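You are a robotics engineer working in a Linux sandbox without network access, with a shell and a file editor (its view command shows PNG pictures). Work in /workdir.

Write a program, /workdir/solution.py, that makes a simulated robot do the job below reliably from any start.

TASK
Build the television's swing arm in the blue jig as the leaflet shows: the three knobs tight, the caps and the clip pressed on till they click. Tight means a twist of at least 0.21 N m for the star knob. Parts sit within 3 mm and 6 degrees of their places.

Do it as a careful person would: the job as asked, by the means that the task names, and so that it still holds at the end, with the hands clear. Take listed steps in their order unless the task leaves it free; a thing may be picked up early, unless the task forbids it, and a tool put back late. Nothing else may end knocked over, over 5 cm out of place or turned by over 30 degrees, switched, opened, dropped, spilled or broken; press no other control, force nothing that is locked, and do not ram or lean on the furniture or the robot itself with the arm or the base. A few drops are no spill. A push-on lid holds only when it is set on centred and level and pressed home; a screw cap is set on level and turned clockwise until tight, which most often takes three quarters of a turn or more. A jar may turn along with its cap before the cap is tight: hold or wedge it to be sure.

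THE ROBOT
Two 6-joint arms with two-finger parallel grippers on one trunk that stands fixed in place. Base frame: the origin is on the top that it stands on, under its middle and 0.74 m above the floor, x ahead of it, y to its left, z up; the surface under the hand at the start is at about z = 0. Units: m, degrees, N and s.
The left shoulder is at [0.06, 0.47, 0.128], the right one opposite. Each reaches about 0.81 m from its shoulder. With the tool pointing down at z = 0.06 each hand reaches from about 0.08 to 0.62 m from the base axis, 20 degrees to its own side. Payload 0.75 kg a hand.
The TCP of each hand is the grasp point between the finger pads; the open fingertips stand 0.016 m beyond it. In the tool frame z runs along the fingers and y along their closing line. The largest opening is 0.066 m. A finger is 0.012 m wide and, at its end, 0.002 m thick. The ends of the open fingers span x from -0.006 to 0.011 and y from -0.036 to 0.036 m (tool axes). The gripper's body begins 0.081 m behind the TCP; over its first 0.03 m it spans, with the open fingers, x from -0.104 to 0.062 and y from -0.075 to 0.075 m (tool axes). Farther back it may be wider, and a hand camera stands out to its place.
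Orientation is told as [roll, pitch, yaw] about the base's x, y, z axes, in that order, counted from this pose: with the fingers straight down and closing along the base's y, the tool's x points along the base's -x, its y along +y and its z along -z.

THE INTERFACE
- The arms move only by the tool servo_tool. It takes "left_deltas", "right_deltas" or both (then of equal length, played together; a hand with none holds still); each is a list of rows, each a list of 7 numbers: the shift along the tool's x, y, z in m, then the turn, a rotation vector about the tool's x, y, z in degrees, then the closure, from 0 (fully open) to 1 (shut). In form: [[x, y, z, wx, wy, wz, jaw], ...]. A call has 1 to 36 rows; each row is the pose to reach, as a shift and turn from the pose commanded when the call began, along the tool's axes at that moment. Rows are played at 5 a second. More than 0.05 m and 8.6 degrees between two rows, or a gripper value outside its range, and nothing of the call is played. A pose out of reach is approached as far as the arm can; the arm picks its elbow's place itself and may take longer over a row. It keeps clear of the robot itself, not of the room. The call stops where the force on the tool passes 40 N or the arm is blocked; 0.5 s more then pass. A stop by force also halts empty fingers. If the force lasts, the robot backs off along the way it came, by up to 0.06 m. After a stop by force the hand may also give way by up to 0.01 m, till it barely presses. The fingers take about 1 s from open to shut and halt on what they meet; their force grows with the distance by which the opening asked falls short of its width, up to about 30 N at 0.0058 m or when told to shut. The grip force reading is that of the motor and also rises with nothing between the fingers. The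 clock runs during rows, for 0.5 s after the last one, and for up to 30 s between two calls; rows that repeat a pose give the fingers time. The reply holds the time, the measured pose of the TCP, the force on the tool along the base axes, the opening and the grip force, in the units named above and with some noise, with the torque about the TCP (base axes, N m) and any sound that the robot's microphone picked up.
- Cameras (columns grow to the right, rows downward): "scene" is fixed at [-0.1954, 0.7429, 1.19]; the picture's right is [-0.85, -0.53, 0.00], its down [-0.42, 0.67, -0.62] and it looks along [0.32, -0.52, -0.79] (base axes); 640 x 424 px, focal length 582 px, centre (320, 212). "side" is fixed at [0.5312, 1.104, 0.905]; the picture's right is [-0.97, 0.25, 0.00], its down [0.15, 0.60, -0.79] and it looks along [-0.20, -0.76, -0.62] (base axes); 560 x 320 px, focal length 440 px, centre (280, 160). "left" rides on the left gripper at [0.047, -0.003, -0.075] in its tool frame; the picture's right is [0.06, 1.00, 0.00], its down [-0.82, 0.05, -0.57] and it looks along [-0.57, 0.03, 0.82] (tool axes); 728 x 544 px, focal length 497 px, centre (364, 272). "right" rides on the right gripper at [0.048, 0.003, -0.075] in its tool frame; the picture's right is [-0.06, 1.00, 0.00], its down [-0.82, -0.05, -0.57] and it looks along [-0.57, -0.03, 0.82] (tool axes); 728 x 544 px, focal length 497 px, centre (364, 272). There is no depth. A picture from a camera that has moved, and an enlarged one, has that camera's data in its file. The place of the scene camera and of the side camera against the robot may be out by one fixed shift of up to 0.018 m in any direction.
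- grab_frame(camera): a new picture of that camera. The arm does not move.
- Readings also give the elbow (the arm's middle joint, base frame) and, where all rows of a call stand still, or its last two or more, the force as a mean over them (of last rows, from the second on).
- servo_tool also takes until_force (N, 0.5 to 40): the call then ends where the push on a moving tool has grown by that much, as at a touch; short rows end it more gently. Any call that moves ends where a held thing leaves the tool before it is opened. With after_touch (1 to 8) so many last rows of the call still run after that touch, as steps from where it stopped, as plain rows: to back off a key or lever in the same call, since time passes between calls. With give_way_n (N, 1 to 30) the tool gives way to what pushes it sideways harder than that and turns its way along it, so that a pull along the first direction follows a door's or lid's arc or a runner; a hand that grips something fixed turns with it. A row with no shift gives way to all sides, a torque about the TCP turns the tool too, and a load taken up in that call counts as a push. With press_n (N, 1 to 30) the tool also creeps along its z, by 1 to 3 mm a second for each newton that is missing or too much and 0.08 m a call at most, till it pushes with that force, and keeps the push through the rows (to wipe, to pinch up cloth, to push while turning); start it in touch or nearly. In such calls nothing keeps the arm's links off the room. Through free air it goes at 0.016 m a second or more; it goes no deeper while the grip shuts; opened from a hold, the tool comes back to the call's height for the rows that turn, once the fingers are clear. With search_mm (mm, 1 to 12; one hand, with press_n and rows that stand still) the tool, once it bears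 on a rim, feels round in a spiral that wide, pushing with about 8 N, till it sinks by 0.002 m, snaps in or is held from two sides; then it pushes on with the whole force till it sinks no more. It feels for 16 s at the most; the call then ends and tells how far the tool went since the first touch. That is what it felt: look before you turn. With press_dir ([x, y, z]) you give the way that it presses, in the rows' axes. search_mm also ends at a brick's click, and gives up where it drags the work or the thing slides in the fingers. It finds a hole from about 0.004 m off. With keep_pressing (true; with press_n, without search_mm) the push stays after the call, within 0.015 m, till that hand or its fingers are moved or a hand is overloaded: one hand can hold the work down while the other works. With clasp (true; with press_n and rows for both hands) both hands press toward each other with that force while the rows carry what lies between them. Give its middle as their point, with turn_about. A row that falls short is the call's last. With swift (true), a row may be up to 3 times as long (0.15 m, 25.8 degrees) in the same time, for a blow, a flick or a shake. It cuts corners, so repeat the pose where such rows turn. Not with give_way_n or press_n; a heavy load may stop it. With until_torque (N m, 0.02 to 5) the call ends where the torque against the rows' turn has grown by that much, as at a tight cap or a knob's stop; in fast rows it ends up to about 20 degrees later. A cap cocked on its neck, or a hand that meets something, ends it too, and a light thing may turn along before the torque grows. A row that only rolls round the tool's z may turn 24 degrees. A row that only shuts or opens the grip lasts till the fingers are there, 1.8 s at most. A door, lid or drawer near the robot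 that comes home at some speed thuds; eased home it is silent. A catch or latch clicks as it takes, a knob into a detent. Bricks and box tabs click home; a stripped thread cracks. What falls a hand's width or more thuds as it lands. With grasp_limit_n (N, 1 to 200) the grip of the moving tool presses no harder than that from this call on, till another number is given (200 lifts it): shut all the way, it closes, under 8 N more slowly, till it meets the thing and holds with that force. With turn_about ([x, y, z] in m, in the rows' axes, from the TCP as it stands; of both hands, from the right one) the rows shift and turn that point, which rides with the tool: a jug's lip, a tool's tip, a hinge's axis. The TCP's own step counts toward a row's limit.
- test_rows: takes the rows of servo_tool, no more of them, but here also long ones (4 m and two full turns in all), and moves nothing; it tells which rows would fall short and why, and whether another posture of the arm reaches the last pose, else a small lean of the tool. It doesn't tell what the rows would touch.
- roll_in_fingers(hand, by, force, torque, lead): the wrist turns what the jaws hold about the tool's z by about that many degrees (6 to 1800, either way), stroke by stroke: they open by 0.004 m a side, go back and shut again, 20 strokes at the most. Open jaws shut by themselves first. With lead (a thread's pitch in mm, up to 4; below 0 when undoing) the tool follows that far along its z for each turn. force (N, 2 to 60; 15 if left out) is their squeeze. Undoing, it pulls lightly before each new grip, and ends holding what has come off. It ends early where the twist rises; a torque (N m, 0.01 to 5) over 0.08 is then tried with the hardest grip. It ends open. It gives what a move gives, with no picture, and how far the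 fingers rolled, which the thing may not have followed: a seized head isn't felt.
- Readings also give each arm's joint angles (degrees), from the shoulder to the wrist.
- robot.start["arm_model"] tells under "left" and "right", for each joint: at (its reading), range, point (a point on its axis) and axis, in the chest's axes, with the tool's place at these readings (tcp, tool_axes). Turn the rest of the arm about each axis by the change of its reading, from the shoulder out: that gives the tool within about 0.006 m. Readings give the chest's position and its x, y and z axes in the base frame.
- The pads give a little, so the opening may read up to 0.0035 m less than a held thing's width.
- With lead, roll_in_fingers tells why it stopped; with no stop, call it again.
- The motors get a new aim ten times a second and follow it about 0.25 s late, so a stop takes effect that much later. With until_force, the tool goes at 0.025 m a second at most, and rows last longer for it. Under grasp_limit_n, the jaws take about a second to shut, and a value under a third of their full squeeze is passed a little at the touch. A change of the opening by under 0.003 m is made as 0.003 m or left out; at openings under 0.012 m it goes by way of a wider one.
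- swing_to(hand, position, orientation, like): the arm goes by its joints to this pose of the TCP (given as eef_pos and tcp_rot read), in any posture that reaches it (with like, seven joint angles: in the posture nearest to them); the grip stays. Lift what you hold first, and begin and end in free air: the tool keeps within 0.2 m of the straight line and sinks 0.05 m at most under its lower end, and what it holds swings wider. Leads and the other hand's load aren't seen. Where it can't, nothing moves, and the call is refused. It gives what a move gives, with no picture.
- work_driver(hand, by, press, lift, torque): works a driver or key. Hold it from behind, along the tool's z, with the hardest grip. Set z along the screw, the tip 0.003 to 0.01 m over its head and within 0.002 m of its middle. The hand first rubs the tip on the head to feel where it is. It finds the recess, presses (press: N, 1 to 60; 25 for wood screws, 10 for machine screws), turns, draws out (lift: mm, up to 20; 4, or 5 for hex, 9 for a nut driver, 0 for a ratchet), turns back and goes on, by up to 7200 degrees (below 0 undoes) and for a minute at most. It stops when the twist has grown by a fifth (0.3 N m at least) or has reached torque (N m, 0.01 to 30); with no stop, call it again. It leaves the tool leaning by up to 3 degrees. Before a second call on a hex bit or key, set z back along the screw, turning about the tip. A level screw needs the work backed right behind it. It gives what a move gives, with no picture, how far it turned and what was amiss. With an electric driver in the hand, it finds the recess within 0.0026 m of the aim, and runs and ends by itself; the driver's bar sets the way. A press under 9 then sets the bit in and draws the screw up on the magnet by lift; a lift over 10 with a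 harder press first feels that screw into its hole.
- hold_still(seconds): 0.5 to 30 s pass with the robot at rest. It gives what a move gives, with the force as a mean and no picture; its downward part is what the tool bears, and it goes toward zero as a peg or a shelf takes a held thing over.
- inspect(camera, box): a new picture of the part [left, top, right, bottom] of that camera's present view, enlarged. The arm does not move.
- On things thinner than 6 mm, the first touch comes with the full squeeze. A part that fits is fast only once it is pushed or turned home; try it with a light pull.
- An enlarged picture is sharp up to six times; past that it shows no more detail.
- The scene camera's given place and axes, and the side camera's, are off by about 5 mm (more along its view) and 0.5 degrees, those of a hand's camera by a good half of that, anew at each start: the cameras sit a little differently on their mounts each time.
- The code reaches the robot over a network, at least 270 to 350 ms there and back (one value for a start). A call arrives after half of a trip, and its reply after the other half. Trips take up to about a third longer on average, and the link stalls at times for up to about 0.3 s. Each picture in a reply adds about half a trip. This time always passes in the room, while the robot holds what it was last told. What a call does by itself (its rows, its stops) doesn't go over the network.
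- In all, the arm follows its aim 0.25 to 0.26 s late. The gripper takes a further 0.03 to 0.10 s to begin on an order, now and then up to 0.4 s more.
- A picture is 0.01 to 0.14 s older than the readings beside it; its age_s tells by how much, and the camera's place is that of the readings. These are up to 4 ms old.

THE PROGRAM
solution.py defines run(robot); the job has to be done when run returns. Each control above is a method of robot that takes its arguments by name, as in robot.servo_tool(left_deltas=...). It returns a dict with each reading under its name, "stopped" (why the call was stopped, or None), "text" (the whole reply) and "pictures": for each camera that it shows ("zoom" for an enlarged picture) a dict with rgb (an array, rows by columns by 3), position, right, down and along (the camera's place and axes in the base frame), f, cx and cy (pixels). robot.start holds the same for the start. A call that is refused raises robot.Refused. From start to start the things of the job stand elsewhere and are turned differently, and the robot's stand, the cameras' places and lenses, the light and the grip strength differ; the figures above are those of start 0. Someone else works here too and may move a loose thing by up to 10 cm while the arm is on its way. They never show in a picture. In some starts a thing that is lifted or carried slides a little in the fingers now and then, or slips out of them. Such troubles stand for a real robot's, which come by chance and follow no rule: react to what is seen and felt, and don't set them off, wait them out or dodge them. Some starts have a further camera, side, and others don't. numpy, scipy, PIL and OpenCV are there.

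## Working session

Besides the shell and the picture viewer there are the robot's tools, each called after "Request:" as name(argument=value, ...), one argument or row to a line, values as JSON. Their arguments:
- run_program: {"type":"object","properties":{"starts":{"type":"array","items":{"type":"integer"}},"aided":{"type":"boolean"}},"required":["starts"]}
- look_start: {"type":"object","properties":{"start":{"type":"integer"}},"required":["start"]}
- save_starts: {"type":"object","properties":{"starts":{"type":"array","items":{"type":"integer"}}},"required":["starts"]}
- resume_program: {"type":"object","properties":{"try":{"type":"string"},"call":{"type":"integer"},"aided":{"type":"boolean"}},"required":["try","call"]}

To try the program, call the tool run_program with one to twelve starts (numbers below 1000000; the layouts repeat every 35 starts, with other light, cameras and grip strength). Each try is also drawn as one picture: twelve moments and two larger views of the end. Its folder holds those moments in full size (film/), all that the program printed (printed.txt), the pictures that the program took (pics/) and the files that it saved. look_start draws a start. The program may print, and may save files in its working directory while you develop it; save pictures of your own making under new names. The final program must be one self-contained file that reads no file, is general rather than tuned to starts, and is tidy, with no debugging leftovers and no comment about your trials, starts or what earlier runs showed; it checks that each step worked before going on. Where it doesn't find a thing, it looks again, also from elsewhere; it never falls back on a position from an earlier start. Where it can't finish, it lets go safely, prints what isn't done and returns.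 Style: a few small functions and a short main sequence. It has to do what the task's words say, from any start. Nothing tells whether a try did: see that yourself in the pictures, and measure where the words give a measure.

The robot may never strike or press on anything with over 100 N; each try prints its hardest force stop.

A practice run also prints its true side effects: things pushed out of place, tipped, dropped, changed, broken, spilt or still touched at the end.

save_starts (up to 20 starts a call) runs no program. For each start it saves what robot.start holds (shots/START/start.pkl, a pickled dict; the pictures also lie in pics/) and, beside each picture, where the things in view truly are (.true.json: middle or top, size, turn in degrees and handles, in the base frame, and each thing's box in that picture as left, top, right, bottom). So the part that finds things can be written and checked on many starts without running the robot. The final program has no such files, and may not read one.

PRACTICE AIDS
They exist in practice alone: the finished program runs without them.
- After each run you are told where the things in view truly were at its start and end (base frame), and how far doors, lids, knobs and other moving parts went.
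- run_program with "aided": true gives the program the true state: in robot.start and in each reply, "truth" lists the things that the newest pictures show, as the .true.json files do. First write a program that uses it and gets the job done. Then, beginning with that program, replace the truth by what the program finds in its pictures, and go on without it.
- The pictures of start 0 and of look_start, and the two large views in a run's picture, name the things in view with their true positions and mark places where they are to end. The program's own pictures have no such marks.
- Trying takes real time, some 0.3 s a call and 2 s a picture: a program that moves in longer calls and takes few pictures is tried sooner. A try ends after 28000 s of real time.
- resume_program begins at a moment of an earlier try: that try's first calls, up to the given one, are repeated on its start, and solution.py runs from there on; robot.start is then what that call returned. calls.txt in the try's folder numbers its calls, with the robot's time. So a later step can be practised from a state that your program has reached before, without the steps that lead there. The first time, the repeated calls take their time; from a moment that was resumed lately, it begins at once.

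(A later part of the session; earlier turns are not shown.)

```bash
cd /workdir && cat src/10_geom.py src/20_shape.py src/25_parts.py src/30_vision.py
```

```text
"""Builds the television's swing arm in its jig."""
import collections
import contextlib
import copy
import functools
import itertools

import cv2
import numpy as np
from scipy import ndimage
from scipy.optimize import least_squares
from scipy.spatial import ConvexHull
from scipy.spatial.distance import cdist
from scipy.spatial.transform import Rotation

MM = 1e-3
UNITS = np.array([MM, MM, MM, 1, 1, 1])
UP = np.array([0., 0., 1.])
inv, norm = np.linalg.inv, np.linalg.norm


class Trouble(Exception):
    """A step did not work out."""


class Lost(Trouble):
    """A thing is not where it was believed to be."""

    def __init__(self, thing):
        super().__init__(f"the {thing.name} has got lost")
        self.thing = thing


# ---------------------------------------------------------------- poses

def shift(x=0., y=0., z=0.):
    pose = np.eye(4)
    pose[:3, 3] = x, y, z
    return pose


def turn(x=0., y=0., z=0.):
    """The pose of a rotation vector in degrees."""
    pose = np.eye(4)
    pose[:3, :3] = cv2.Rodrigues(np.radians([x, y, z], dtype=float))[0]
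    return pose


def at(x=0., y=0., z=0., yaw=0.):
    """A level pose, in millimetres and degrees."""
    return shift(x * MM, y * MM, z * MM) @ turn(z=yaw)


def carry(pose, points):
    return points @ pose[:3, :3].T + pose[:3, 3]


def rotation_of(pose):
    return Rotation.from_matrix(pose[:3, :3]).as_rotvec(degrees=True)


def yaw_of(pose):
    return np.degrees(np.arctan2(pose[1, 0], pose[0, 0]))


def levelled(pose, place=None):
    """The pose with only its yaw left, at its own place or at that of another pose."""
    return shift(*(pose if place is None else place)[:3, 3]) @ turn(z=yaw_of(pose))


def nudged(pose, step):
    """The pose shifted (m) and turned about its own origin (degrees), along the base axes."""
    out = turn(*step[3:]) @ pose
    out[:3, 3] = pose[:3, 3] + step[:3]
    return out


def gap(pose, goal):
    """The step that nudges pose onto goal."""
    return np.r_[goal[:3, 3] - pose[:3, 3], rotation_of(goal @ inv(pose))]


def unit(vectors):
    return vectors / (norm(vectors, axis=-1, keepdims=True) + 1e-12)


def first(pair):
    return pair[0]


def second(pair):
    return pair[1]


def leading(scored, count):
    """The items with the best scores."""
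    return [item for item, _ in sorted(scored, key=second, reverse=True)[:count]]


def circle(count):
    angles = (np.arange(count) + .5) * 2 * np.pi / count
    return np.c_[np.cos(angles), np.sin(angles), np.zeros(count)]


# ---------------------------------------------------------------- shapes

class Shape:
    """The edges of a thing and the convex solids that hide them. It is drawn up in millimetres."""

    def __init__(self, spacing=2.):
        self.spacing = spacing
        self.edges, self.marks = np.zeros((0, 6)), np.zeros((0, 6))
        self.flanks = np.zeros((0, 7))
        self.solids, self.points = [], np.zeros((0, 3))

    def _add(self, points, tangents, frame, drawn):
        rows = np.c_[carry(frame, points * MM), unit(tangents) @ frame[:3, :3].T]
        if drawn:
            self.marks = np.r_[self.marks, rows]
        else:
            self.edges = np.r_[self.edges, rows]

    def _along(self, a, b):
        count = int(norm(b - a) / self.spacing + .37) + 1
        return a + np.outer((np.arange(count) + .5) / count, b - a), np.tile(b - a, (count, 1))

    def path(self, corners, frame=np.eye(4), drawn=True):
        corners = np.array(corners, float)
        for a, b in zip(corners, corners[1:]):
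            self._add(*self._along(a, b), frame, drawn)
        return self

    def ring(self, radius, z, frame=np.eye(4), drawn=True):
        spokes = circle(max(12, int(6.3 * radius / self.spacing)))
        self._add(spokes * radius + UP * z, np.cross(UP, spokes), frame, drawn)
        return self

    def solid(self, outline, low, high, frame=np.eye(4)):
        """An upright body on a convex, counter-clockwise outline."""
        corners = np.array(outline, float)[:, :2]
        sides = np.roll(corners, -1, 0) - corners
        normals = np.r_[unit(np.c_[sides[:, 1], -sides[:, 0], 0 * sides[:, 0]]), [UP, -UP]]
        offsets = np.r_[(normals[:-2, :2] * corners).sum(1), high, -low] * MM
        self.solids.append(np.c_[normals, -offsets] @ inv(frame))
        self.points = np.r_[self.points, carry(frame, np.array([(*xy, z) for xy in corners for z in (low, high)]) * MM)]
        return self

    def hull(self, corners):
        self.solids.append(np.unique(ConvexHull(np.array(corners) * MM).equations.round(7), axis=0))
        self.points = np.r_[self.points, np.array(corners) * MM]
        return self

    def prism(self, outline, low, high, frame=np.eye(4)):
        for z in (low, high):
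            self.path([(*corner, z) for corner in [*outline, outline[0]]], frame, False)
        for corner in outline:
            self.path([(*corner, low), (*corner, high)], frame, False)
        return self.solid(outline, low, high, frame)

    def box(self, x0, x1, y0, y1, low, high, frame=np.eye(4)):
        return self.prism([(x0, y0), (x1, y0), (x1, y1), (x0, y1)], low, high, frame)

    def rod(self, radius, low, high, frame=np.eye(4)):
        centres, axes = self._along(UP * low, UP * high)
        rows = np.c_[carry(frame, centres * MM), unit(axes) @ frame[:3, :3].T, [radius * MM] * len(axes)]
        self.flanks = np.r_[self.flanks, rows]
        self.ring(radius, low, frame, False).ring(radius, high, frame, False)
        return self.solid(circle(20 if radius > 9 else 12) * radius * 1.01, low, high, frame)

    def join(self, other, pose=np.eye(4)):
        for name in ("edges", "marks", "flanks"):
            rows = getattr(other, name)
            rows = np.c_[carry(pose, rows[:, :3]), rows[:, 3:6] @ pose[:3, :3].T, rows[:, 6:]]
            setattr(self, name, np.r_[getattr(self, name), rows])
        self.solids += [planes @ inv(pose) for planes in other.solids]
        self.points = np.r_[self.points, carry(pose, other.points)]
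        return self

    def crop(self, spot, radius):
        """Keeps the lines near the spot."""
        for name in ("edges", "marks", "flanks"):
            rows = getattr(self, name)
            setattr(self, name, rows[norm(rows[:, :3] - spot, axis=1) < radius])
        return self

    def middle(self):
        return (self.points.min(0) + self.points.max(0)) / 2

    def radius(self):
        return norm(self.points - self.middle, axis=1).max()

    def samples(self):
        """Points that are spread evenly over it, a little way in from its edges."""
        _, rows = np.unique((self.edges[:, :3] * 5 / self.radius).round(), axis=0, return_index=True)
        return self.edges[rows, :3] * .9 + self.middle * .1

    def planes(self):
        return np.concatenate(self.solids), np.cumsum([0] + [len(planes) for planes in self.solids[:-1]])

    def distance(self, points):
        """About how far the points lie outside the shape."""
        planes, starts = self.planes
        heights = planes[:, :3] @ points.reshape(-1, 3).T + planes[:, 3:]
        return np.min([heights[a:b].max(0) for a, b in zip(starts, [*starts[1:], None])], 0).reshape(points.shape[:-1])

    def trimmed(self):
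        """Drops the edges that are buried in the shape or flush with its faces."""
        points, tangents = self.edges[:, None, :3], self.edges[:, None, 3:]
        across = unit(np.cross(tangents, [.31, .57, .76]))
        spokes = circle(16) * .7 * MM
        around = points + spokes[:, :1] * across + spokes[:, 1:2] * np.cross(tangents, across)
        inside = (self.distance(around) < 1e-6).sum(1)
        self.edges = self.edges[(abs(inside - 8) > 1) & (inside < 15)]
        return self

    def hides(self, eye, points):
        planes, starts = self.planes
        ahead = self.middle - eye
        hidden = (unit(points - eye) @ ahead) ** 2 > ahead @ ahead - (self.radius + MM) ** 2
        if hidden.any():
            room = -(planes[:, :3] @ eye + planes[:, 3] + .25 * MM).astype(np.float32)[:, None]
            rate = planes[:, :3].astype(np.float32) @ (points[hidden] - eye).astype(np.float32).T + 1e-12
            share = room / rate
            enter, leave = np.where(rate < 0, share, 0), np.where(rate > 0, share, 1)
            hidden[hidden] = np.any([enter[a:b].max(0) < np.minimum(leave[a:b].min(0), 1)
                                     for a, b in zip(starts, [*starts[1:], None])], 0)
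        return hidden

    def outline(self, eye):
        """Points and tangents of all its lines as seen from the eye, hidden or not."""
        centres, axes, radii = self.flanks[:, :3], self.flanks[:, 3:6], self.flanks[:, 6:]
        aside = np.cross(axes, eye - centres)
        lean = np.minimum(radii / (norm(aside, axis=1, keepdims=True) + 1e-9), 1)
        aside = unit(aside)
        middle, half = centres + radii * lean * np.cross(aside, axes), radii * np.sqrt(1 - lean ** 2) * aside
        seen = lean[:, 0] < 1
        rows = np.r_[self.edges, self.marks, np.c_[middle + half, axes][seen], np.c_[middle - half, axes][seen]]
        return rows[:, :3], rows[:, 3:]


# ---------------------------------------------------------------- the things
# A part's origin lies on the face that it sits on, with z up as it is built in.

SIDEWAYS = turn(z=90) @ turn(x=90)
WASHER, FLANGE, LINK, BOSS, POST = 4, 3, 22, 22.5, 48.5
FIRST_SEAT = at(z=33, yaw=-14)
NEXT_SEAT = {"long arm": at(140, 0, BOSS, 40), "short arm": at(110, 0, BOSS, -76)}
RESTS = {"long arm": 118.3, "short arm": 88.4, "swivel head": 27.2}
STUDS, STUD_GAP, TAB = at(47, 0, BOSS), 19, 5.5
SHEET, SHEET_MIDDLE = 3.4, at(15.3, 0, 8)
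CLIP_SEAT = at(70, 0, LINK + .8)


def with_post(shape, seat):
    return shape.rod(5.9, 0, 27.5, seat).rod(3.8, 27.5, POST - .5, seat)


def jig_shape():
    shape = Shape(3).box(-64.6, 325, -82.9, 56.4, 0, 11.3).box(-64.6, -49.6, -47.5, 47.5, 11.3, 81)
    shape.box(-49.6, -45, -38, 38, 14, 78).box(-45, 0, -17.7, 17.7, 11.3, 33).rod(17.7, 11.3, 33)
    for x in (-30, 310.6):
        for y in (-69.7, 47.1):
            shape.rod(4.3, 11.3, 14.1, at(x, y))
    frame = FIRST_SEAT
    for link, out in RESTS.items():
        frame = frame @ at(z=WASHER + FLANGE)
        shape.box(-4.75, 4.75, -18.8, 18.8, 11.3 - frame[2, 3] / MM, 0, frame @ at(out))
        for side in (0, 180):
            horn = [(12.9, 0), (18.8, 0), (18.8, 11.2), (16, 11.2), (12.9, 6.2)]
            shape.prism(horn, -4.75, 4.75, frame @ at(out, yaw=side) @ SIDEWAYS)
        frame = frame @ NEXT_SEAT.get(link, np.eye(4))
    return with_post(shape, FIRST_SEAT).trimmed()


def link_shape(length):
    shape = Shape(2.5).rod(16.9, 0, LINK).rod(16.9, 0, BOSS, at(length)).box(0, length, -11.7, 11.7, 0, LINK)
    return with_post(shape.ring(9.05, LINK), at(length, z=BOSS)).trimmed()


def head_shape():
    shape = Shape().rod(16.95, 0, LINK).box(0, 40, -11.7, 11.7, 0, LINK).box(37, 58, -27.8, 27.8, 0, BOSS)
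    for y in (STUD_GAP, -STUD_GAP):
        shape.rod(3.9, 0, 16.3, STUDS @ at(y=y))
    return shape.ring(9.15, LINK).trimmed()


def knob_shape():
    shape = Shape(1.5).solid(circle(12) * 15.7, 5.5, 17).rod(6.3, 0, 5.5).ring(6.3, 17).ring(4.2, 17).ring(4.2, 0)
    angles = np.linspace(0, 2 * np.pi, 61)
    radii = 15.5 + 1.2 * np.cos(6 * angles)
    for z in (5.5, 17):
        shape.path(np.c_[radii * np.cos(angles), radii * np.sin(angles), z + 0 * angles])
    return shape


def plate_shape():
    shape = Shape(2.5).box(-SHEET / 2, SHEET / 2, -56.4, 56.4, -47.4, 47.4, SHEET_MIDDLE).box(-9, 13.6, -28, 28, 0, TAB)
    for side in (1, -1):
        for end in (1, -1):
            shape.ring(4.25, TAB * (end > 0), at(y=side * STUD_GAP))
            for face in (1, -1):
                shape.ring(2.3, face * SHEET / 2, SHEET_MIDDLE @ at(0, 37.5 * side, 37.5 * end) @ SIDEWAYS)
    return shape.trimmed()


def tab_shape():
    """What shows best of the plate from above: the top of its tab."""
    shape = Shape(1.2).path([(13, -28, TAB), (-9, -28, TAB), (-9, 28, TAB), (13, 28, TAB)])
    shape.solid([(13.6, -56.4), (17, -56.4), (17, 56.4), (13.6, 56.4)], -39.4, 55.4)
    return shape.ring(4.25, TAB, at(y=STUD_GAP)).ring(4.25, TAB, at(y=-STUD_GAP))


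def clip_shape():
    shape = Shape(1.5).box(-7.6, 7.6, -15.4, 15.4, 0, 2.9).box(-7.6, 7.6, -8.8, 8.8, 11, 13.9)
    for side in (0, 180):
        shape.box(-7.6, 7.6, 12.6, 15.4, -13.5, 0, at(yaw=side)).box(-7.6, 7.6, 5.7, 8.8, 2.9, 11, at(yaw=side))
    return shape.trimmed()


def board_shape():
    shape = Shape(3).box(-94.8, 94.8, -55.9, 55.9, 0, 7.6)
    for x, y in itertools.product((-64, 0, 64), (-32, 32)):
        shape.solid(circle(8) * 10, 7.6, 18, at(x, y))
    return shape


def rack_shape():
    shape = Shape(3).box(-40, 16, -60, 60, 0, 5.8)
    return shape.box(2, 6.8, -60, 60, 5.8, 22.7).box(-6.8, -2, -60, 60, 5.8, 22.7).trimmed()


def leaflet_shape():
    shape = Shape(5).box(0, 3, -210, 210, 0, 297, at(z=3) @ turn(y=31))
    return shape.solid([(5, 0), (300, 0), (150, 235)], -210, 210, turn(x=90))


def bench_shape():
    """The bench's top, with the walls behind it and to its right."""
    shape = Shape(20).path([(-710, -432, 0), (710, -432, 0), (710, 432, 0), (-710, 432, 0), (-710, -432, 0)])
    return shape.solid(circle(4) * 1000 + (1427, 0, 0), 0, 900).solid(circle(4) * 1000 + (0, 1150, 0), 0, 900)


@functools.lru_cache(8)
def finger_shape(width, margin=0.):
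    """The fingers in the tool's frame, as the hand's camera sees them."""
    shape = Shape(1.5)
    for side in (1, -1):
        corners = np.array([(16, 17.8, -20.5), (8.9, 1.6, 15.5), (8.9, 0, 15.5), (-1, 0, 15.5), (-22.9, 6.2, -44.5),
                            (-34, 9, -75), (-34, 43, -75), (27, 43, -75), (27, 9, -75)])
        knuckle = np.array([(x, y, z) for x, z in ((15, -28), (24, -35), (26, -48), (15, -80)) for y in (4, 60)])
        corners, knuckle = ((points + (0, width / 2 / MM, 0)) * (1, side, 1) for points in (corners, knuckle))
        shape.path(corners[:5]).path(corners[[2, 3, 2, 3]])
        for points in (corners, knuckle):
            shape.hull(np.concatenate([points + margin * step for step in np.r_[np.eye(3), -np.eye(3)]]))
    return shape


SHAPES = {
    "jig": jig_shape(), "rack": rack_shape(), "leaflet": leaflet_shape(), "bench": bench_shape(),
    "pole": Shape(20).rod(55, 0, 45).rod(45, 45, 700), "arm's foot": Shape(20).rod(105, 0, 125).rod(88, 125, 165),
    "board": board_shape(),
    "long arm": link_shape(140), "short arm": link_shape(110), "swivel head": head_shape(),
    "nylon washer": Shape(1.5).rod(16, 0, WASHER).ring(6.3, WASHER),
    "steel washer": Shape(1.5).rod(15, 0, WASHER).ring(4.35, WASHER),
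    "bush": Shape(1.5).rod(14, 0, 2.8).rod(8.73, 2.8, 22.8).ring(6.2, 22.8).ring(6.2, 0).trimmed(),
    "knob": knob_shape(), "plate": plate_shape(), "cap": Shape(1.2).rod(7.3, 0, 12.8).ring(4.2, 0),
    "clip": clip_shape(), "tab": tab_shape(),
}

Kind = collections.namedtuple("Kind", "count colour period tilts")
KINDS = {  # period: the turn after which it looks the same, 0 if round; tilts: the ways to lie, about x and y
    "board": Kind(1, "brown", 180, [(0, 0)]), "rack": Kind(1, "brown", 360, [(0, 0)]),
    "swivel head": Kind(1, "red", 360, [(0, 0), (0, 165), (90, 0), (-90, 0), (0, 90)]),
    "long arm": Kind(1, "dark", 360, [(0, 0), (90, 0), (-90, 0)]),
    "clip": Kind(1, "green", 180, [(0, 90), (0, 0), (0, 180), (90, 0)]),
    "cap": Kind(2, "yellow", 0, [(0, 0), (0, 90), (0, 180)]),
    "bush": Kind(3, "brown", 0, [(0, 0), (0, 105), (0, 180)]),
    "knob": Kind(3, "dark", 60, [(0, 0), (0, 180), (90, 0)]),
    "nylon washer": Kind(3, "grey", 0, [(0, 0)]), "steel washer": Kind(3, "grey", 0, [(0, 0)]),
    "short arm": Kind(1, "grey", 360, [(0, 0), (90, 0), (-90, 0)]),
    "plate": Kind(1, "grey", 360, [(0, 90), (0, -61), (0, -114), (0, -90), (20, -88, -20)]),
}


class Thing:
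    def __init__(self, name, pose, shape=None):
        self.name, self.shape = name, shape or SHAPES[name]
        self.move_to(pose)

    def move_to(self, pose):
        self.pose, self.back, self.middle = pose, inv(pose), carry(pose, self.shape.middle)

    def distance(self, points):
        return self.shape.distance(carry(self.back, points))

    def touches(self, other):
        return self.distance(carry(other.pose, other.shape.edges[:, :3])).min() < .012

    def hides(self, eye, points):
        return self.shape.hides(carry(self.back, eye), carry(self.back, points))


# ---------------------------------------------------------------- pictures

COLOURS = {  # the least and the most hue (degrees, from -60), saturation and brightness against the surroundings
    "blue": ((190, .25, .1), (235, 1, 2)), "green": ((85, .25, .08), (165, 1, 2)),
    "yellow": ((41, .35, .3), (68, 1, 2)), "brown": ((17, .3, .1), (48, 1, 2)),
    "red": ((-20, .33, .15), (14, 1, 2)), "dark": ((-60, 0, 0), (300, .35, .66)), "grey": ((-60, 0, 0), (300, .24, 9)),
}


class View:
    """A picture with the pose of its camera."""

    def __init__(self, picture):
        self.rgb, self.f = picture["rgb"], picture["f"]
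        self.centre = np.array([picture["cx"], picture["cy"]]) - .5
        self.pose = shift(*picture["position"])
        axes = np.c_[picture["right"], picture["down"], picture["along"]]
        self.pose[:3, :3] = Rotation.from_matrix(axes).as_matrix()
        self.screens = []

    @functools.lru_cache(5)
    def tone(self):
        return np.log(cv2.GaussianBlur(self.rgb.astype(np.float32), (0, 0), .8) + 30)

    @functools.lru_cache(4)
    def ridges(self):
        """Padded half-size maps of the edges that run in each of eight directions."""
        small = cv2.resize(self.tone(), None, fx=.5, fy=.5, interpolation=cv2.INTER_AREA)
        dx, dy = (cv2.Scharr(small, -1, *order) / 32 for order in ((1, 0), (0, 1)))
        total = (dx ** 2 + dy ** 2).sum(2)
        shares = [((dx * c + dy * s) ** 2).sum(2) / (total + 1e-9) for c, s, _ in circle(16)[:8].tolist()]
        return [np.pad(share ** 3 * total / (total + .07 ** 2), 120) for share in shares]

    @functools.lru_cache(26)
    def mask(self, colour):
        """The pixels of that colour, or those near an edge."""
        if colour == "edge":
            edges = cv2.morphologyEx(self.tone(), cv2.MORPH_GRADIENT, np.ones((3, 3))).max(2)
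            return cv2.dilate(edges, np.ones((5, 5))) > .09
        shades = cv2.cvtColor(cv2.blur(self.rgb, (3, 3)) / self.hand.cast.astype(np.float32), cv2.COLOR_RGB2HSV)
        shades[..., 0] = (shades[..., 0] + 60) % 360 - 60
        shades[..., 2] /= ndimage.grey_closing(shades[..., 2], 201) + 1
        return cv2.inRange(shades, *COLOURS[colour]) > 0

    def has(self, colour, points):
        columns, rows = self.project(points).round().astype(int).T
        return self.mask(colour)[rows, columns]

    def project(self, points):
        local = carry(inv(self.pose), points)
        return self.centre + self.f * local[..., :2] / np.maximum(local[..., 2:], 1e-4)

    def ground(self, pixels, height=0.):
        """Where the rays through the pixels meet a level plane."""
        flat = (np.asarray(pixels) - self.centre) / self.f
        rays = flat @ self.pose[:3, :2].T + self.pose[:3, 2]
        return self.pose[:3, 3] + rays * (height - self.pose[2, 3]) / np.minimum(rays[..., 2:], -1e-3)

    def frames(self, points, margin=3):
        pixels = self.project(points)
        return ((pixels > margin) & (pixels < np.array(self.rgb.shape[1::-1]) - 1 - margin)).all(-1)

    def shows(self, points):
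        """Which points lie in the picture, and not behind one of the known things that screen it."""
        seen, eye = self.frames(points), self.pose[:3, 3]
        if self.screens and seen.any():
            aheads = np.array([thing.middle for thing in self.screens]) - eye
            nearest = (aheads ** 2).sum(1) - ((unit(points[seen] - eye) @ aheads.T) ** 2).max(0)
            for thing, miss in zip(self.screens, nearest):
                if miss < thing.shape.radius ** 2:
                    seen[seen] = ~thing.hides(eye, points[seen])
        return seen

    def lines(self, shape, pose):
        """The shape's lines that show in the picture, in its own frame."""
        eye = carry(inv(pose), self.pose[:3, 3])
        points, tangents = shape.outline(eye)
        seen = self.shows(carry(pose, points))
        seen[seen] = ~shape.hides(eye, points[seen])
        return points[seen], tangents[seen]

    def trace(self, lines, pose):
        """The lines' pixels and the directions across them."""
        points, tangents = lines
        pixels = self.project(carry(pose, points))
        ahead = unit(self.project(carry(pose, points + 1e-4 * tangents)) - pixels)
        return pixels, ahead[:, ::-1] * (1, -1)

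    def contrast(self, pixels, normals, reach):
        """The edge strength across each line, from -reach to reach pixels."""
        spots = pixels[:, None] + np.arange(-reach - 1, reach + 2)[:, None] * normals[:, None]
        ahead = (normals[:, ::-1] * (1, -1))[:, None]
        tones = sum(cv2.remap(self.tone(), (spots + k * ahead).astype(np.float32), None, cv2.INTER_LINEAR,
                              borderMode=cv2.BORDER_REPLICATE) for k in (-1.5, 0, 1.5))
        return norm(tones[:, 2:] - tones[:, :-2], axis=2) / 6

    def nearest_edges(self, pixels, normals, spread):
        """For each line the offset to the likeliest edge, and a weight for it."""
        reach = int(2.5 * spread) + 2
        profile = self.contrast(pixels, normals, reach)
        before, peak, after = profile[:, :-2], profile[:, 1:-1], profile[:, 2:]
        offsets = np.arange(1 - reach, reach) + (before - after) / (2 * np.minimum(before + after - 2 * peak, -1e-6))
        strength = peak ** 2 / (peak ** 2 + .035 ** 2) * (.8 + .2 * np.minimum(peak / .2, 1))
        weights = strength * np.exp(-.5 * (offsets / spread) ** 2) * ((peak >= before) & (peak > after))
        best = np.arange(len(pixels)), weights.argmax(1)
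        return np.clip(offsets[best], -reach, reach), weights[best]

    def best_slide(self, pixels, normals, reach):
        """The shift in pixels that lays the lines on edges best, and how well it does so."""
        reach, ridges = min(int(reach / 2), 119), self.ridges()
        kinds = (np.arctan2(normals[:, 1], normals[:, 0]) % np.pi / np.pi * 8).astype(int) % 8
        every = len(pixels) // 250 + 1
        corners = np.round((pixels[::every] - .5) / 2).astype(int) + 120 - reach
        score = sum(ridges[k][v:v + 2 * reach + 1, u:u + 2 * reach + 1]
                    for k, (u, v) in zip(kinds[::every], corners)) / len(corners)
        _, best, _, spot = cv2.minMaxLoc(score)
        return 2. * (np.array(spot) - reach), best


def slide(view, shape, pose, reach):
    """The pose moved level, by up to about reach, to where the shape's lines meet edges best; with a score."""
    lines = view.lines(shape, pose)
    if len(lines[0]) < 8:
        return pose, 0.
    middle = carry(pose, lines[0].mean(0))
    step, score = view.best_slide(*view.trace(lines, pose), reach * view.f / norm(middle - view.pose[:3, 3]))
    return shift(*(view.ground(view.project(middle) + step, middle[2]) - middle)) @ pose, score


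def fit(views, shape, guess, slack, spread=4., pivot=None, jolt=0.):
    """Lays the shape's lines on the edges that are within about spread pixels. The slack tells how far the guess
    may be off, as three shifts (mm) and turns (degrees) about the pivot. Gives the pose and the share of lines met."""
    pivot = shift(*carry(guess, shape.middle)) if pivot is None else pivot
    shape, pose = Shape().join(shape, inv(pivot) @ guess), pivot @ nudged(np.eye(4), jolt * UNITS * slack)
    scale = np.array(slack) * ([MM] * 3 + [np.pi / 180] * 3)
    for round_, spread in enumerate([*np.geomspace(spread, 1, int(3 * np.log(spread)) + 2), 1]):
        if round_ % 3 == 0:
            sights = [(view, view.lines(shape, pose)) for view in views]
            sights = [sight for sight in sights if len(sight[1][0]) >= 8]
        if not sights:
            return guess, 0.
        terms = [edge_terms(view, lines, pose, spread) for view, lines in sights]
        slopes, offsets, weights = (np.concatenate(column) for column in zip(*terms))
        slopes = slopes * scale
        strayed = gap(np.eye(4), inv(pivot) @ pose) / UNITS / slack
        trust = weights * min(1., 150 / len(weights)) / spread
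        step = np.linalg.solve(slopes.T * trust @ slopes + np.eye(6), slopes.T * trust @ offsets - strayed) * scale
        pose = pose @ shift(*step[:3]) @ turn(*np.degrees(step[3:]))
    return pose @ inv(pivot) @ guess, weights.mean()


def best_fit(views, shape, guess, slack, pivot=None):
    """The best of many fits that begin all over the slack, and then near the best of those."""
    pivot = shift(*carry(guess, shape.middle)) if pivot is None else pivot
    jolts = np.r_[np.zeros((1, 6)), np.random.default_rng(0).normal(size=(15, 6))]
    best = max((fit(views, shape, guess, slack, 9, pivot, jolt) for jolt in jolts), key=second)
    near = gap(np.eye(4), inv(pivot) @ best[0] @ inv(guess) @ pivot) / UNITS / slack
    return max(best, *(fit(views, shape, guess, slack, 4, pivot, near - .3 * jolt) for jolt in jolts[:10]), key=second)


def met_all_round(view, shape, pose):
    """The share of the shape's lines that meet edges, marked down if it is only those of some directions."""
    pixels, normals = view.trace(view.lines(shape, pose), pose)
    if len(pixels) < 8:
        return 0.
    met, across = view.nearest_edges(pixels, normals, 1.)[1], (normals @ circle(16)[:8, :2].T) ** 4
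    return min(met.mean(), 1.8 * (met @ across / (across.sum(0) + 2)).min())


def edge_terms(view, lines, pose, spread):
    """How each line moves with the pose, how far it lies from its edge, and that edge's weight."""
    pixels, normals = view.trace(lines, pose)
    relative = inv(view.pose) @ pose
    local = carry(relative, lines[0])
    pull = np.c_[normals, -(normals * local[:, :2]).sum(1) / local[:, 2]] * view.f / local[:, 2:] @ relative[:3, :3]
    return np.c_[pull, np.cross(lines[0], pull)], *view.nearest_edges(pixels, normals, spread)
```

```bash
cd /workdir && cat src/55_search.py src/60_cell.py
```

```text
# ---------------------------------------------------------------- finding the things

BENCH_GRID = np.mgrid[-680:680:6, -340:400:6, 0:1].T[0] * MM
CLEAR, DOUBTFUL = .52, .35
FLOORS = {"jig": .0113, "board": .0076, "rack": .0058}


def lying(name, tilt):
    """The pose in which the thing lies over the origin when it is tilted so."""
    points = carry(turn(*tilt), SHAPES[name].points)
    return shift(*-(points.min(0) + points.max(0))[:2] / 2, -points[:, 2].min()) @ turn(*tilt)


def spun(shape, pose, yaw):
    """The pose turned about the upright through the shape's middle."""
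    middle = shift(*carry(pose, shape.middle))
    return middle @ turn(z=yaw) @ inv(middle) @ pose


def named(things, name):
    return next(thing for thing in things if thing.name == name)


def screened(view, things):
    view.screens = view.screens[:1] + things
    return view


def likely_spots(views, colour, radius, known):
    """Where the views, taken together, show a patch of that colour and size; the clearest comes first."""
    grid = carry(named(known, "bench").pose @ at(z=4), BENCH_GRID)
    for thing in known:
        if thing.name in FLOORS:
            grid[thing.distance(grid) < 0, 2] += FLOORS[thing.name]
    votes, weights = np.zeros((2, *grid.shape[:2]))
    for view in views:
        distances = norm(grid - view.pose[:3, 3], axis=2)
        seen = (distances < .7) & (grid[..., 0] > .02)
        seen[seen] = view.shows(grid[seen])
        seen = ndimage.binary_erosion(seen, iterations=2 if colour == "edge" else 1)
        votes[seen] += view.has(colour, grid[seen]) / distances[seen] ** 4
        weights[seen] += 1 / distances[seen] ** 4
    if colour == "edge":
        votes *= np.where(grid[..., 2] > .006, .4, 1) * (ndimage.morphological_gradient(grid[..., 2], 3) < MM)
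    size = min(radius, .075) / .006
    share = np.subtract(*(ndimage.gaussian_filter(votes / (weights + 1), size * k) for k in (.58, 1.7)))
    peaks = (share == ndimage.maximum_filter(share, int(size) * 2 + 1)) & (share > .01)
    return grid[peaks][np.argsort(-share[peaks])] - .004 * UP


def colour_match(view, name, pose):
    """How well the thing's outline at this pose agrees with the patch of its colour, from 0 to 1."""
    shape, eye = SHAPES[name], view.pose[:3, 3]
    middle = carry(pose, shape.middle)
    spots = middle + np.mgrid[-1:1:30j, -1:1:30j].reshape(2, -1).T * 1.2 * shape.radius @ view.pose[:3, :2].T
    inside = shape.hides(carry(inv(pose), eye), carry(inv(pose), 2 * spots - eye)).reshape(30, 30)
    seen = view.shows(view.ground(view.project(spots), middle[2])) & ndimage.binary_dilation(inside, iterations=4).ravel()
    coloured, inside = view.has(KINDS[name].colour, spots[seen]), inside.ravel()[seen]
    whole = .85 * inside.sum() if KINDS[name].colour == "grey" else .6 * (coloured | inside).sum()
    return min(1., (coloured & inside).sum() / (1 + whole))


def in_sight(view, name, pose):
    """One if most of the thing is in sight, and less as more of it is screened. The plate may cover its rack."""
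    return min(1., view.shows(carry(pose, SHAPES[name].samples)).mean() / (.35 if name == "rack" else .7))


def plausible(name, pose, floor, known):
    """One if the thing rests on the floor, and less as it hovers, reaches into something or has its colour from wood."""
    thing = Thing(name, pose)
    points, lowest = carry(pose, thing.shape.edges[:, :3]), carry(pose, thing.shape.points)[:, 2].min()
    depths = [-other.distance(points).min() for other in known if other.name in ("jig", *KINDS)]
    on_wood = any(other.distance(thing.middle * (1, 1, 0)) < .005 for other in known if other.name in ("board", "rack"))
    return np.clip(2 - max(-lowest, lowest - floor, *depths) / .008, 0, .7 if on_wood and KINDS[name].colour == "brown" else 1)


def best_views(views, spot, radius):
    """The views that show most of the ground about the spot, and from nearest."""
    ring = spot + np.r_[circle(8), circle(4) / 2] * radius + UP * .025
    worths = np.array([view.shows(ring).mean() ** 2 / norm(spot - view.pose[:3, 3]) for view in views])
    return [views[k] for k in np.argsort(-worths)[:3] if worths[k] >= .5 * worths.max()]


def credit(views, name, pose, floor):
    """How well the views bear out the thing at this pose, each of them being a little off in its own way."""
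    shape = SHAPES[name]
    fits = [(view, fit([view], shape, slide(view, shape, pose, .007)[0], (2, 2, 1, .5, .5, 1), 2)[0]) for view in views]
    sights = np.array([in_sight(view, name, pose) for view in views])
    colours = [colour_match(view, name, seen) for view, seen in fits]
    lines = np.average([met_all_round(view, shape, seen) for view, seen in fits], weights=sights + 1e-6)
    return lines * max(sights * colours) * plausible(name, pose, floor, views[0].screens)


def recognise(views, name, spot, reach, tilts):
    """The pose near the spot at which the views show the thing best, with a score. The plate may be propped up."""
    shape, kind = SHAPES[name], KINDS[name]
    views = best_views(views, spot, shape.radius * .7)
    step = 5 if shape.radius > .06 else 10 if shape.radius > .03 else 15
    tries = [slide(views[0], shape, shift(*spot) @ turn(z=yaw) @ lying(name, tilt), reach) for tilt in tilts
             for yaw in range(0, 360 if sum(tilt) % 180 else kind.period or 1, step)]
    tries = [slide(views[0], shape, spun(shape, pose, yaw), reach / 2) for pose in leading(tries, 12)
             for yaw in (-step / 2, 0, step / 2)]
    slack = (8, 8, 6, 10, 10, 6) if name == "plate" else (5, 5, 1, .5, .5, 6)
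    fits = [fit(views[:1], shape, pose, slack, 3) for pose in leading(tries, 12)]
    if name == "plate":
        views = best_views(views, carry(leading(fits, 1)[0], shape.middle), shape.radius)
        fits = [best_fit(views[:1], shape, pose, slack) for pose in leading(fits, 12)[::4]]
    alike = [view for view in views if view.hand is views[0].hand]
    poses = [fit(alike, shape, pose, slack, 3)[0] for pose in leading(fits, 4)]
    return max(((pose, credit(views, name, pose, spot[2])) for pose in poses), key=second)


def find_all(views, name, known, count, least):
    """Up to so many things of this name that the views show beside the known ones, with at least that score."""
    views, kind, finds = [screened(view, known) for view in views], KINDS[name], []
    cues = ["edge"] if kind.colour == "grey" else [kind.colour] + ["edge"] * (least < CLEAR)
    spots = [spot for cue in cues for spot in likely_spots(views, cue, SHAPES[name].radius, known)[:count + 3]]
    for tilts, spot in itertools.product((kind.tilts[:1], kind.tilts[1:]), spots):
        if tilts and sum(score > .7 for _, score in finds) < count:
            pose, score = recognise(views, name, spot, .01 + SHAPES[name].radius * .7, tilts)
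            finds = sorted(finds + [(Thing(name, pose), score)], key=second, reverse=True)
            finds = [(thing, score) for k, (thing, score) in enumerate(finds) if score > least
                     and all(norm(other.middle - thing.middle) > thing.shape.radius for other, _ in finds[:k])]
    LOG(name,[(t.middle.round(3).tolist(),round(float(s),2)) for t,s in finds])  #D
    return [thing for thing, _ in finds[:count]]


def robot_parts(hands):
    return [Thing("pole", np.eye(4))] + [Thing("arm's foot", shift(*hand.shoulder[:2])) for hand in hands]


def find_furniture(hands, views, jig):
    """The jig, the robot's feet, the bench and the leaflet that stands behind the jig."""
    things = [Thing("jig", jig), *robot_parts(hands)]
    views = [screened(view, things) for view in views]
    leaflet, behind = SHAPES["leaflet"], jig @ at(130, 215, 0, 90)
    tries = [slide(view, leaflet, behind @ at(0, y, 0, yaw), .06) for view in best_views(views, behind[:3, 3], .15)
             for y in (-100, 0, 100) for yaw in range(-30, 31, 3)]
    guesses = leading(tries, 24)
    for _ in range(3):  # Its printed columns look like its ends.
        pose, score = max((fit(views, leaflet, guess, (20, 20, 2, .5, 1, 3), 8) for guess in guesses), key=second)
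        guesses = [pose @ at(0, y) for y in range(-100, 101, 20)]
    LOG('leaflet', score, g6(np.eye(4), inv(jig) @ pose))  #D
    return things + [Thing("bench", jig @ at(145, 28)), Thing("leaflet", pose)]


def find_washers(views, board):
    """The washers on the board's pegs: a row of white nylon ones and a row of steel ones."""
    ways = []
    for yaw in (0, 180):
        places = [(name, carry(board.pose @ turn(z=yaw), np.array([x, y, 18]) * MM)) for x in (-64, 0, 64)
                  for name, y in (("nylon washer", 32), ("steel washer", -32))]
        finds = [(name, *recognise(views, name, spot, .006, [(0, 0)])) for name, spot in places]
        ways.append(([Thing(name, pose) for name, pose, score in finds if score > .5], sum(score for *_, score in finds)))
        LOG('washers', np.round([f[2] for f in finds], 2))  #D
    return max(ways, key=second)[0]


def find_things(views, known):
    """The known things and all the loose ones that the views show: first the clear ones, then the doubtful."""
    things = list(known)
    for least, (name, kind) in itertools.product((CLEAR, DOUBTFUL), KINDS.items()):
        missing = kind.count - sum(thing.name == name for thing in things)
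        found = find_all(views, name, things, missing, least) if missing > 0 and (least == CLEAR or "washer" not in name) else []
        things += found + (find_washers(views, *found) if found and name == "board" else [])
    return things


# ---------------------------------------------------------------- moving among the things

@functools.lru_cache(16)
def gripper_points(opening):
    """Points on the hand, in the tool's frame, and the room that each of them needs."""
    fingers = [(x, side * (opening / 2 / MM + y), 15.5 - up) for side in (1, -1) for up in (*range(0, 60, 5), 66, 74, 82)
               for x in np.linspace(-2 - .37 * up, 9 + (.2 if up < 42 else .3) * up, 3 - up % 2) for y in (0, 1.6 + .45 * up)]
    body = [np.mgrid[-36:30:4j, -75:75:7j, -120:-81:3j], np.mgrid[35:62:2j, -24:24:3j, -110:-72:3j],
            np.mgrid[-108:-50:4j, -35:35:4j, -135:-92:3j], np.mgrid[-40:40:3j, -40:40:3j, -220:-150:3j]]
    points = np.concatenate([fingers] + [box.reshape(3, -1).T for box in body]) * MM
    return points, np.interp(TIP[2, 3] - points[:, 2], (0, .008, .02, .07, .25), (0, .0005, .0035, .0045, .015))


class Cell:
    """The two hands and all that is known of the things about them."""

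    def __init__(self, robot):
        self.hands = [Hand(robot, side) for side in ("left", "right")]
        self.things = self.furniture = robot_parts(self.hands)
        self.built, self.mishaps, self.surveys = [], [], 0

    def get_bearings(self):
        """Finds the cameras' places, the arms' flaws, the jig and all the things."""
        views = []
        while not self.built:
            try:
                views += self.survey()
                for hand in self.hands:
                    find_eye(hand, [view for view in views if view.hand is hand])
                jig = find_jig(self.hands, [view.hand.placed(view) for view in views])
                self.furniture = find_furniture(self.hands, views, jig)
                self.built = [self.furniture.pop(0)]
            except Trouble:
                if self.surveys > 3:
                    raise
        self.take_stock(views)
        SURVEYED(self, views)  #D

    def survey(self):
        """Pictures of the whole bench, each time from other angles."""
        views, self.surveys = [], self.surveys + 1
        self.park(*self.hands)
        for hand in self.hands:
            hand.opening = OPEN
            views += survey(hand, (-35, 0, 20, -20, 35)[self.surveys % 5])
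            hand.swing(hand.home)
        self.built and KEEP(self, views)  #D
        return views

    def views_of(self, spot):
        """Pictures of a spot on the bench from up to three sides."""
        hand = min(self.hands, key=lambda hand: norm(spot - hand.shoulder))
        points, needs = gripper_points(OPEN)
        goals = [shift(*spot[:2], .21) @ turn(z=yaw) @ shift(-back) @ DOWN for yaw in range(0, 360, 15) for back in (.13, .24)]
        goals = [goal for goal in goals if hand.leeway(goal) > 2 and norm(goal[:2, 3] - hand.shoulder[:2]) > .2
                 and self.room(carry(goal, points), needs) > .02 and abs(hand.joints_for(goal)[5]) < 130]
        goals.sort(key=lambda goal: hand.joints_for(goal)[5])
        views, hand.opening = [], OPEN
        for third in filter(len, np.array_split(goals, 3)):
            with contextlib.suppress(Trouble):
                self.travel(hand, min(third, key=lambda goal: round(norm(goal[:3, 3] - spot), 2)))
                views.append(hand.look())
        KEEP(self, views)  #D
        return views

    def take_stock(self, views):
        self.things = find_things(views, self.furniture + self.built)

    def find_again(self, thing):
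        """Looks for a lost thing where it was last, and then all over; tells whether it has turned up.
        A washer may have gone with its board."""
        self.things = self.others(thing)
        count, views = len(self.loose(thing.name)), self.views_of(thing.middle)
        found = find_all(views, thing.name, self.things, 1, CLEAR - .07)
        if found and not any(board.touches(thing) for board in self.loose("board")):
            self.things += found
        else:
            self.take_stock(views + self.survey())
        return len(self.loose(thing.name)) > count

    @property
    def leniency(self):
        """How much of the room that a hand needs it may do without: more, the less has worked so far."""
        return .0025 * min(1 + len(self.mishaps), 6)

    def heard(self, *words):
        return sum(hand.sounds.count(word) for hand in self.hands for word in words)

    def loose(self, name):
        return [thing for thing in self.others(*self.built) if thing.name == name]

    def others(self, *things):
        return [thing for thing in self.things if thing not in things]

    def room(self, points, needs, *ignored):
        """How far the points stay from the things, beyond what they need."""
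        things, needs = self.others(*ignored), np.broadcast_to(needs, len(points))
        near = cdist([thing.middle for thing in things], points) < needs + [[thing.shape.radius + .03] for thing in things]
        return min([(things[k].distance(points[near[k]]) - needs[near[k]]).min() for k in np.flatnonzero(near.any(1))] + [.03])

    def clearance(self, hand, pose):
        """The room that the hand and its load have at this pose."""
        points, needs = gripper_points(round(hand.width, 3))
        if hand.part:
            load = carry(hand.held, hand.part.shape.edges[::5, :3])
            points, needs = np.r_[points, load], np.r_[needs, 0 * load[:, 0]]
        return min(self.room(carry(pose, points), needs, hand.part), carry(pose, points)[:, 2].min())

    def route(self, hand, goal, height):
        """The joint angles of a way up to the height, across and down to the goal, with the room that it leaves."""
        up, down = (hand.ascent(pose, height) for pose in (hand.pose, goal))
        across = np.linspace(up[-1], down[-1], 25)
        room = min(self.clearance(hand, hand.pose_at(joints)) for joints in across)
        return [*up, *across[1:], *down[::-1], hand.joints_for(goal)], room

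    def travel(self, hand, goal):
        """Takes the hand to the pose over whatever lies between, with the other hand out of the way."""
        if goal is not hand.home:
            self.park(*(other for other in self.hands if other is not hand))
        for height in np.arange(.085, HIGH + .001, .025):
            route, room = self.route(hand, goal, height)
            if room > .018:
                break
        if room < 0 and goal is not hand.home and hand.away:
            self.park(hand)
            self.travel(hand, goal)
        elif not hand.follow(route, .8):
            raise Trouble(f"the {hand.side} arm is held up")

    def park(self, *hands):
        for hand in hands:
            if hand.away:
                self.travel(hand, hand.home)

    def look(self, hand, *wanted):
        """A picture in which all but the wanted things count as screens."""
        return screened(hand.look(), self.others(*wanted))


# ---------------------------------------------------------------- choosing grips

GRIPS = {  # where the pads go (mm), their turns about z, the width there, and the most lean when it is built in
    "nylon washer": ((0, 0, 4.2), (0,), 32, 11), "steel washer": ((0, 0, 4.2), (0,), 30, 11),
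    "bush": ((0, 0, 14), (0,), 17.5, 31), "knob": ((0, 0, 9.5), (0,), 30, 1),
    "long arm": ((76, 0, 9), (0, 180), 23.5, 31), "short arm": ((60, 0, 9), (0, 180), 23.5, 31),
    "swivel head": ((0, 0, 9), (0, 180), 33.8, 31), "plate": ((-1, 0, 3), (0, 180), 56, 81),
    "cap": ((0, 0, 8), (0,), 14.5, 31), "clip": ((0, 0, -3), (0, 180), 30.8, 31),
}
HOVER, TO_TAKE, TO_LEAVE, PINCH = .04, .016, .008, .042
Hold = collections.namedtuple("Hold", "worth pose")
Step = collections.namedtuple("Step", "worth thing hand grip start end final")


@functools.lru_cache(None)
def grips(name):
    """The poses of the tool in the part's frame."""
    spot, yaws, *_ = GRIPS[name]
    pad = at(z=PAD[2, 3] / MM) if name == "knob" else PAD
    tools = [at(*spot, yaw) @ turn(y=lean) @ DOWN @ inv(pad) for yaw in yaws for lean in range(-180, 180, 5)]
    points, needs = gripper_points(OPEN)
    return np.array([tool for tool in tools if (SHAPES[name].distance(carry(tool, points)) > needs * .6).all()])


def opening_for(name, spare):
    opening = GRIPS[name][2] * MM + spare
    return opening if opening < OPEN - .004 else OPEN


def lean_of(tools):
    return np.degrees(np.arccos(np.clip(-tools[..., 2, 2], -1, 1)))


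def worth_of(cell, hand, tool, opening, thing, rise=HOVER):
    """How well the hand stands at this pose, from zero down, or None if it cannot come and go there."""
    ways = [tool, shift(z=rise) @ tool, tool @ shift(z=-min(rise, HOVER))]
    points, needs = gripper_points(opening)
    if hand.leeway(tool) < 0 or (carry(tool, points)[:, 2] - needs).min() < -.004:
        return None
    leeway = min(map(hand.leeway, ways))
    room = cell.room(np.concatenate([carry(way, points) for way in ways]), np.tile(needs, 3), thing)
    worth = min(leeway / 12, 1) + min(room / .004, 1) - 2 - (lean_of(tool) / 40) ** 2 - .2 * (hand.joints_for(tool)[5] / 150) ** 2
    mishaps = sum(norm(tool[:3, 3] - pose[:3, 3]) < .07 and norm(tool[:3, :3] - pose[:3, :3]) < .3 for pose in cell.mishaps)
    return worth - .6 * mishaps if leeway > 0 and room > -cell.leniency else None


def best_tool(cell, hand, thing, tools, opening):
    """The best Hold among the tool poses, each of which comes with a worth of its own; None if none will do."""
    worths = [(worth_of(cell, hand, tool, opening, thing), own, tool) for tool, own in tools]
    return max((Hold(worth + own, tool) for worth, own, tool in worths if worth is not None), key=first, default=None)


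def holds(cell, thing, pose, period, most_lean=66, rise=HOVER, spare=TO_TAKE):
    """The best Hold for each hand and grip that can take the thing at this pose and raise it."""
    found = {}
    for yaw in range(0, 360, period or 20):
        turned = pose @ turn(z=yaw)
        tools = turned @ grips(thing.name)
        for k, hand in itertools.product(np.flatnonzero((lean_of(tools) < most_lean) & (abs(tools[:, 2, 1]) < .4)), cell.hands):
            worth = worth_of(cell, hand, tools[k], opening_for(thing.name, spare), thing, rise)
            if worth is not None and worth - 3 * abs(tools[k, 2, 1]) > found.get((hand, k), (-np.inf,))[0]:
                found[hand, k] = Hold(worth - 3 * abs(tools[k, 2, 1]), turned)
    return found


def rest_poses(cell, thing):
    """Poses in which the thing could be laid down for a new grip: between the arms, and where it is."""
    spots = sorted(np.mgrid[.11:.5:.02, -.24:.25:.03, 0:1].reshape(3, -1).T,
                   key=lambda spot: max(norm(spot - hand.shoulder) for hand in cell.hands))
    poses, used = [], []
    for spot in [thing.middle * (1, 1, 0), *spots]:
        if len(used) < 4 and all(norm(spot - other) > .05 for other in used) and cell.room(spot[None], .012, thing) > .025:
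            ways = [shift(*spot) @ turn(z=yaw) @ lying(thing.name, tilt) for tilt in KINDS[thing.name].tilts[:1 + (thing.shape.radius < .03)]
                    for yaw in range(0, 360 if sum(tilt) % 180 else KINDS[thing.name].period or 1, 30)]
            ways = [pose for pose in ways if cell.room(carry(pose, thing.shape.edges[::4, :3]), 0, thing) > .012]
            poses, used = poses + ways, used + [spot] * bool(ways)
    return poses


def next_step(cell, things, goal, rise):
    """The first step of the best way to get one of the things to the goal, if need be by laying it down between."""
    name, period = things[0].name, KINDS[things[0].name].period
    starts = [(thing, holds(cell, thing, thing.pose, period)) for thing in things]
    ahead = final = holds(cell, things[0], goal, {"knob": 0, "cap": 180}.get(name, period), GRIPS[name][3], rise, TO_LEAVE)
    if name == "plate":  # Its sheet must not hide the studs from the camera. It can be tipped up in the fingers.
        final = {(hand, k): hold for (hand, k), hold in final.items() if grips(name)[k, 1, 1] < 0}
        ahead = final = {(hand, k + 2): Hold(hold.worth - 1, hold.pose) for (hand, k), hold in final.items()} | final

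    def best(starts):
        steps = [Step(hold.worth + ahead[way].worth, thing, way[0], grips(name)[way[1]], hold.pose, ahead[way].pose,
                      ahead[way] is final.get(way)) for thing, start in starts for way, hold in start.items() if way in ahead]
        return max(steps, key=first, default=None)

    step = best(starts)
    if things[0] not in cell.built and (step is None or step.worth < -1.3):
        start = max(starts, key=lambda start: max([hold.worth for hold in start[1].values()], default=-np.inf))
        rests = [holds(cell, start[0], pose, period) for pose in rest_poses(cell, start[0])]
        ahead = dict(final)
        for rest in rests * 3:
            onward = max([hold.worth + ahead[way].worth for way, hold in rest.items() if way in ahead], default=-99) - 1
            ahead.update({way: Hold(hold.worth + onward, hold.pose) for way, hold in rest.items()
                          if hold.worth + onward > ahead.get(way, (-50,))[0]})
        step = max(filter(None, [step, best([start])]), key=first, default=None)
    if step is None:
        raise Trouble(f"no hand can bring the {name} to its place")
    LOG('step', name, step.hand.side, round(step.worth, 2), 'final' * step.final, step.start[:3, 3], lean_of(step.start @ step.grip), step.end[:3, 3], lean_of(step.end @ step.grip), step.hand.joints_for(step.end @ step.grip))  #D
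    return step
```

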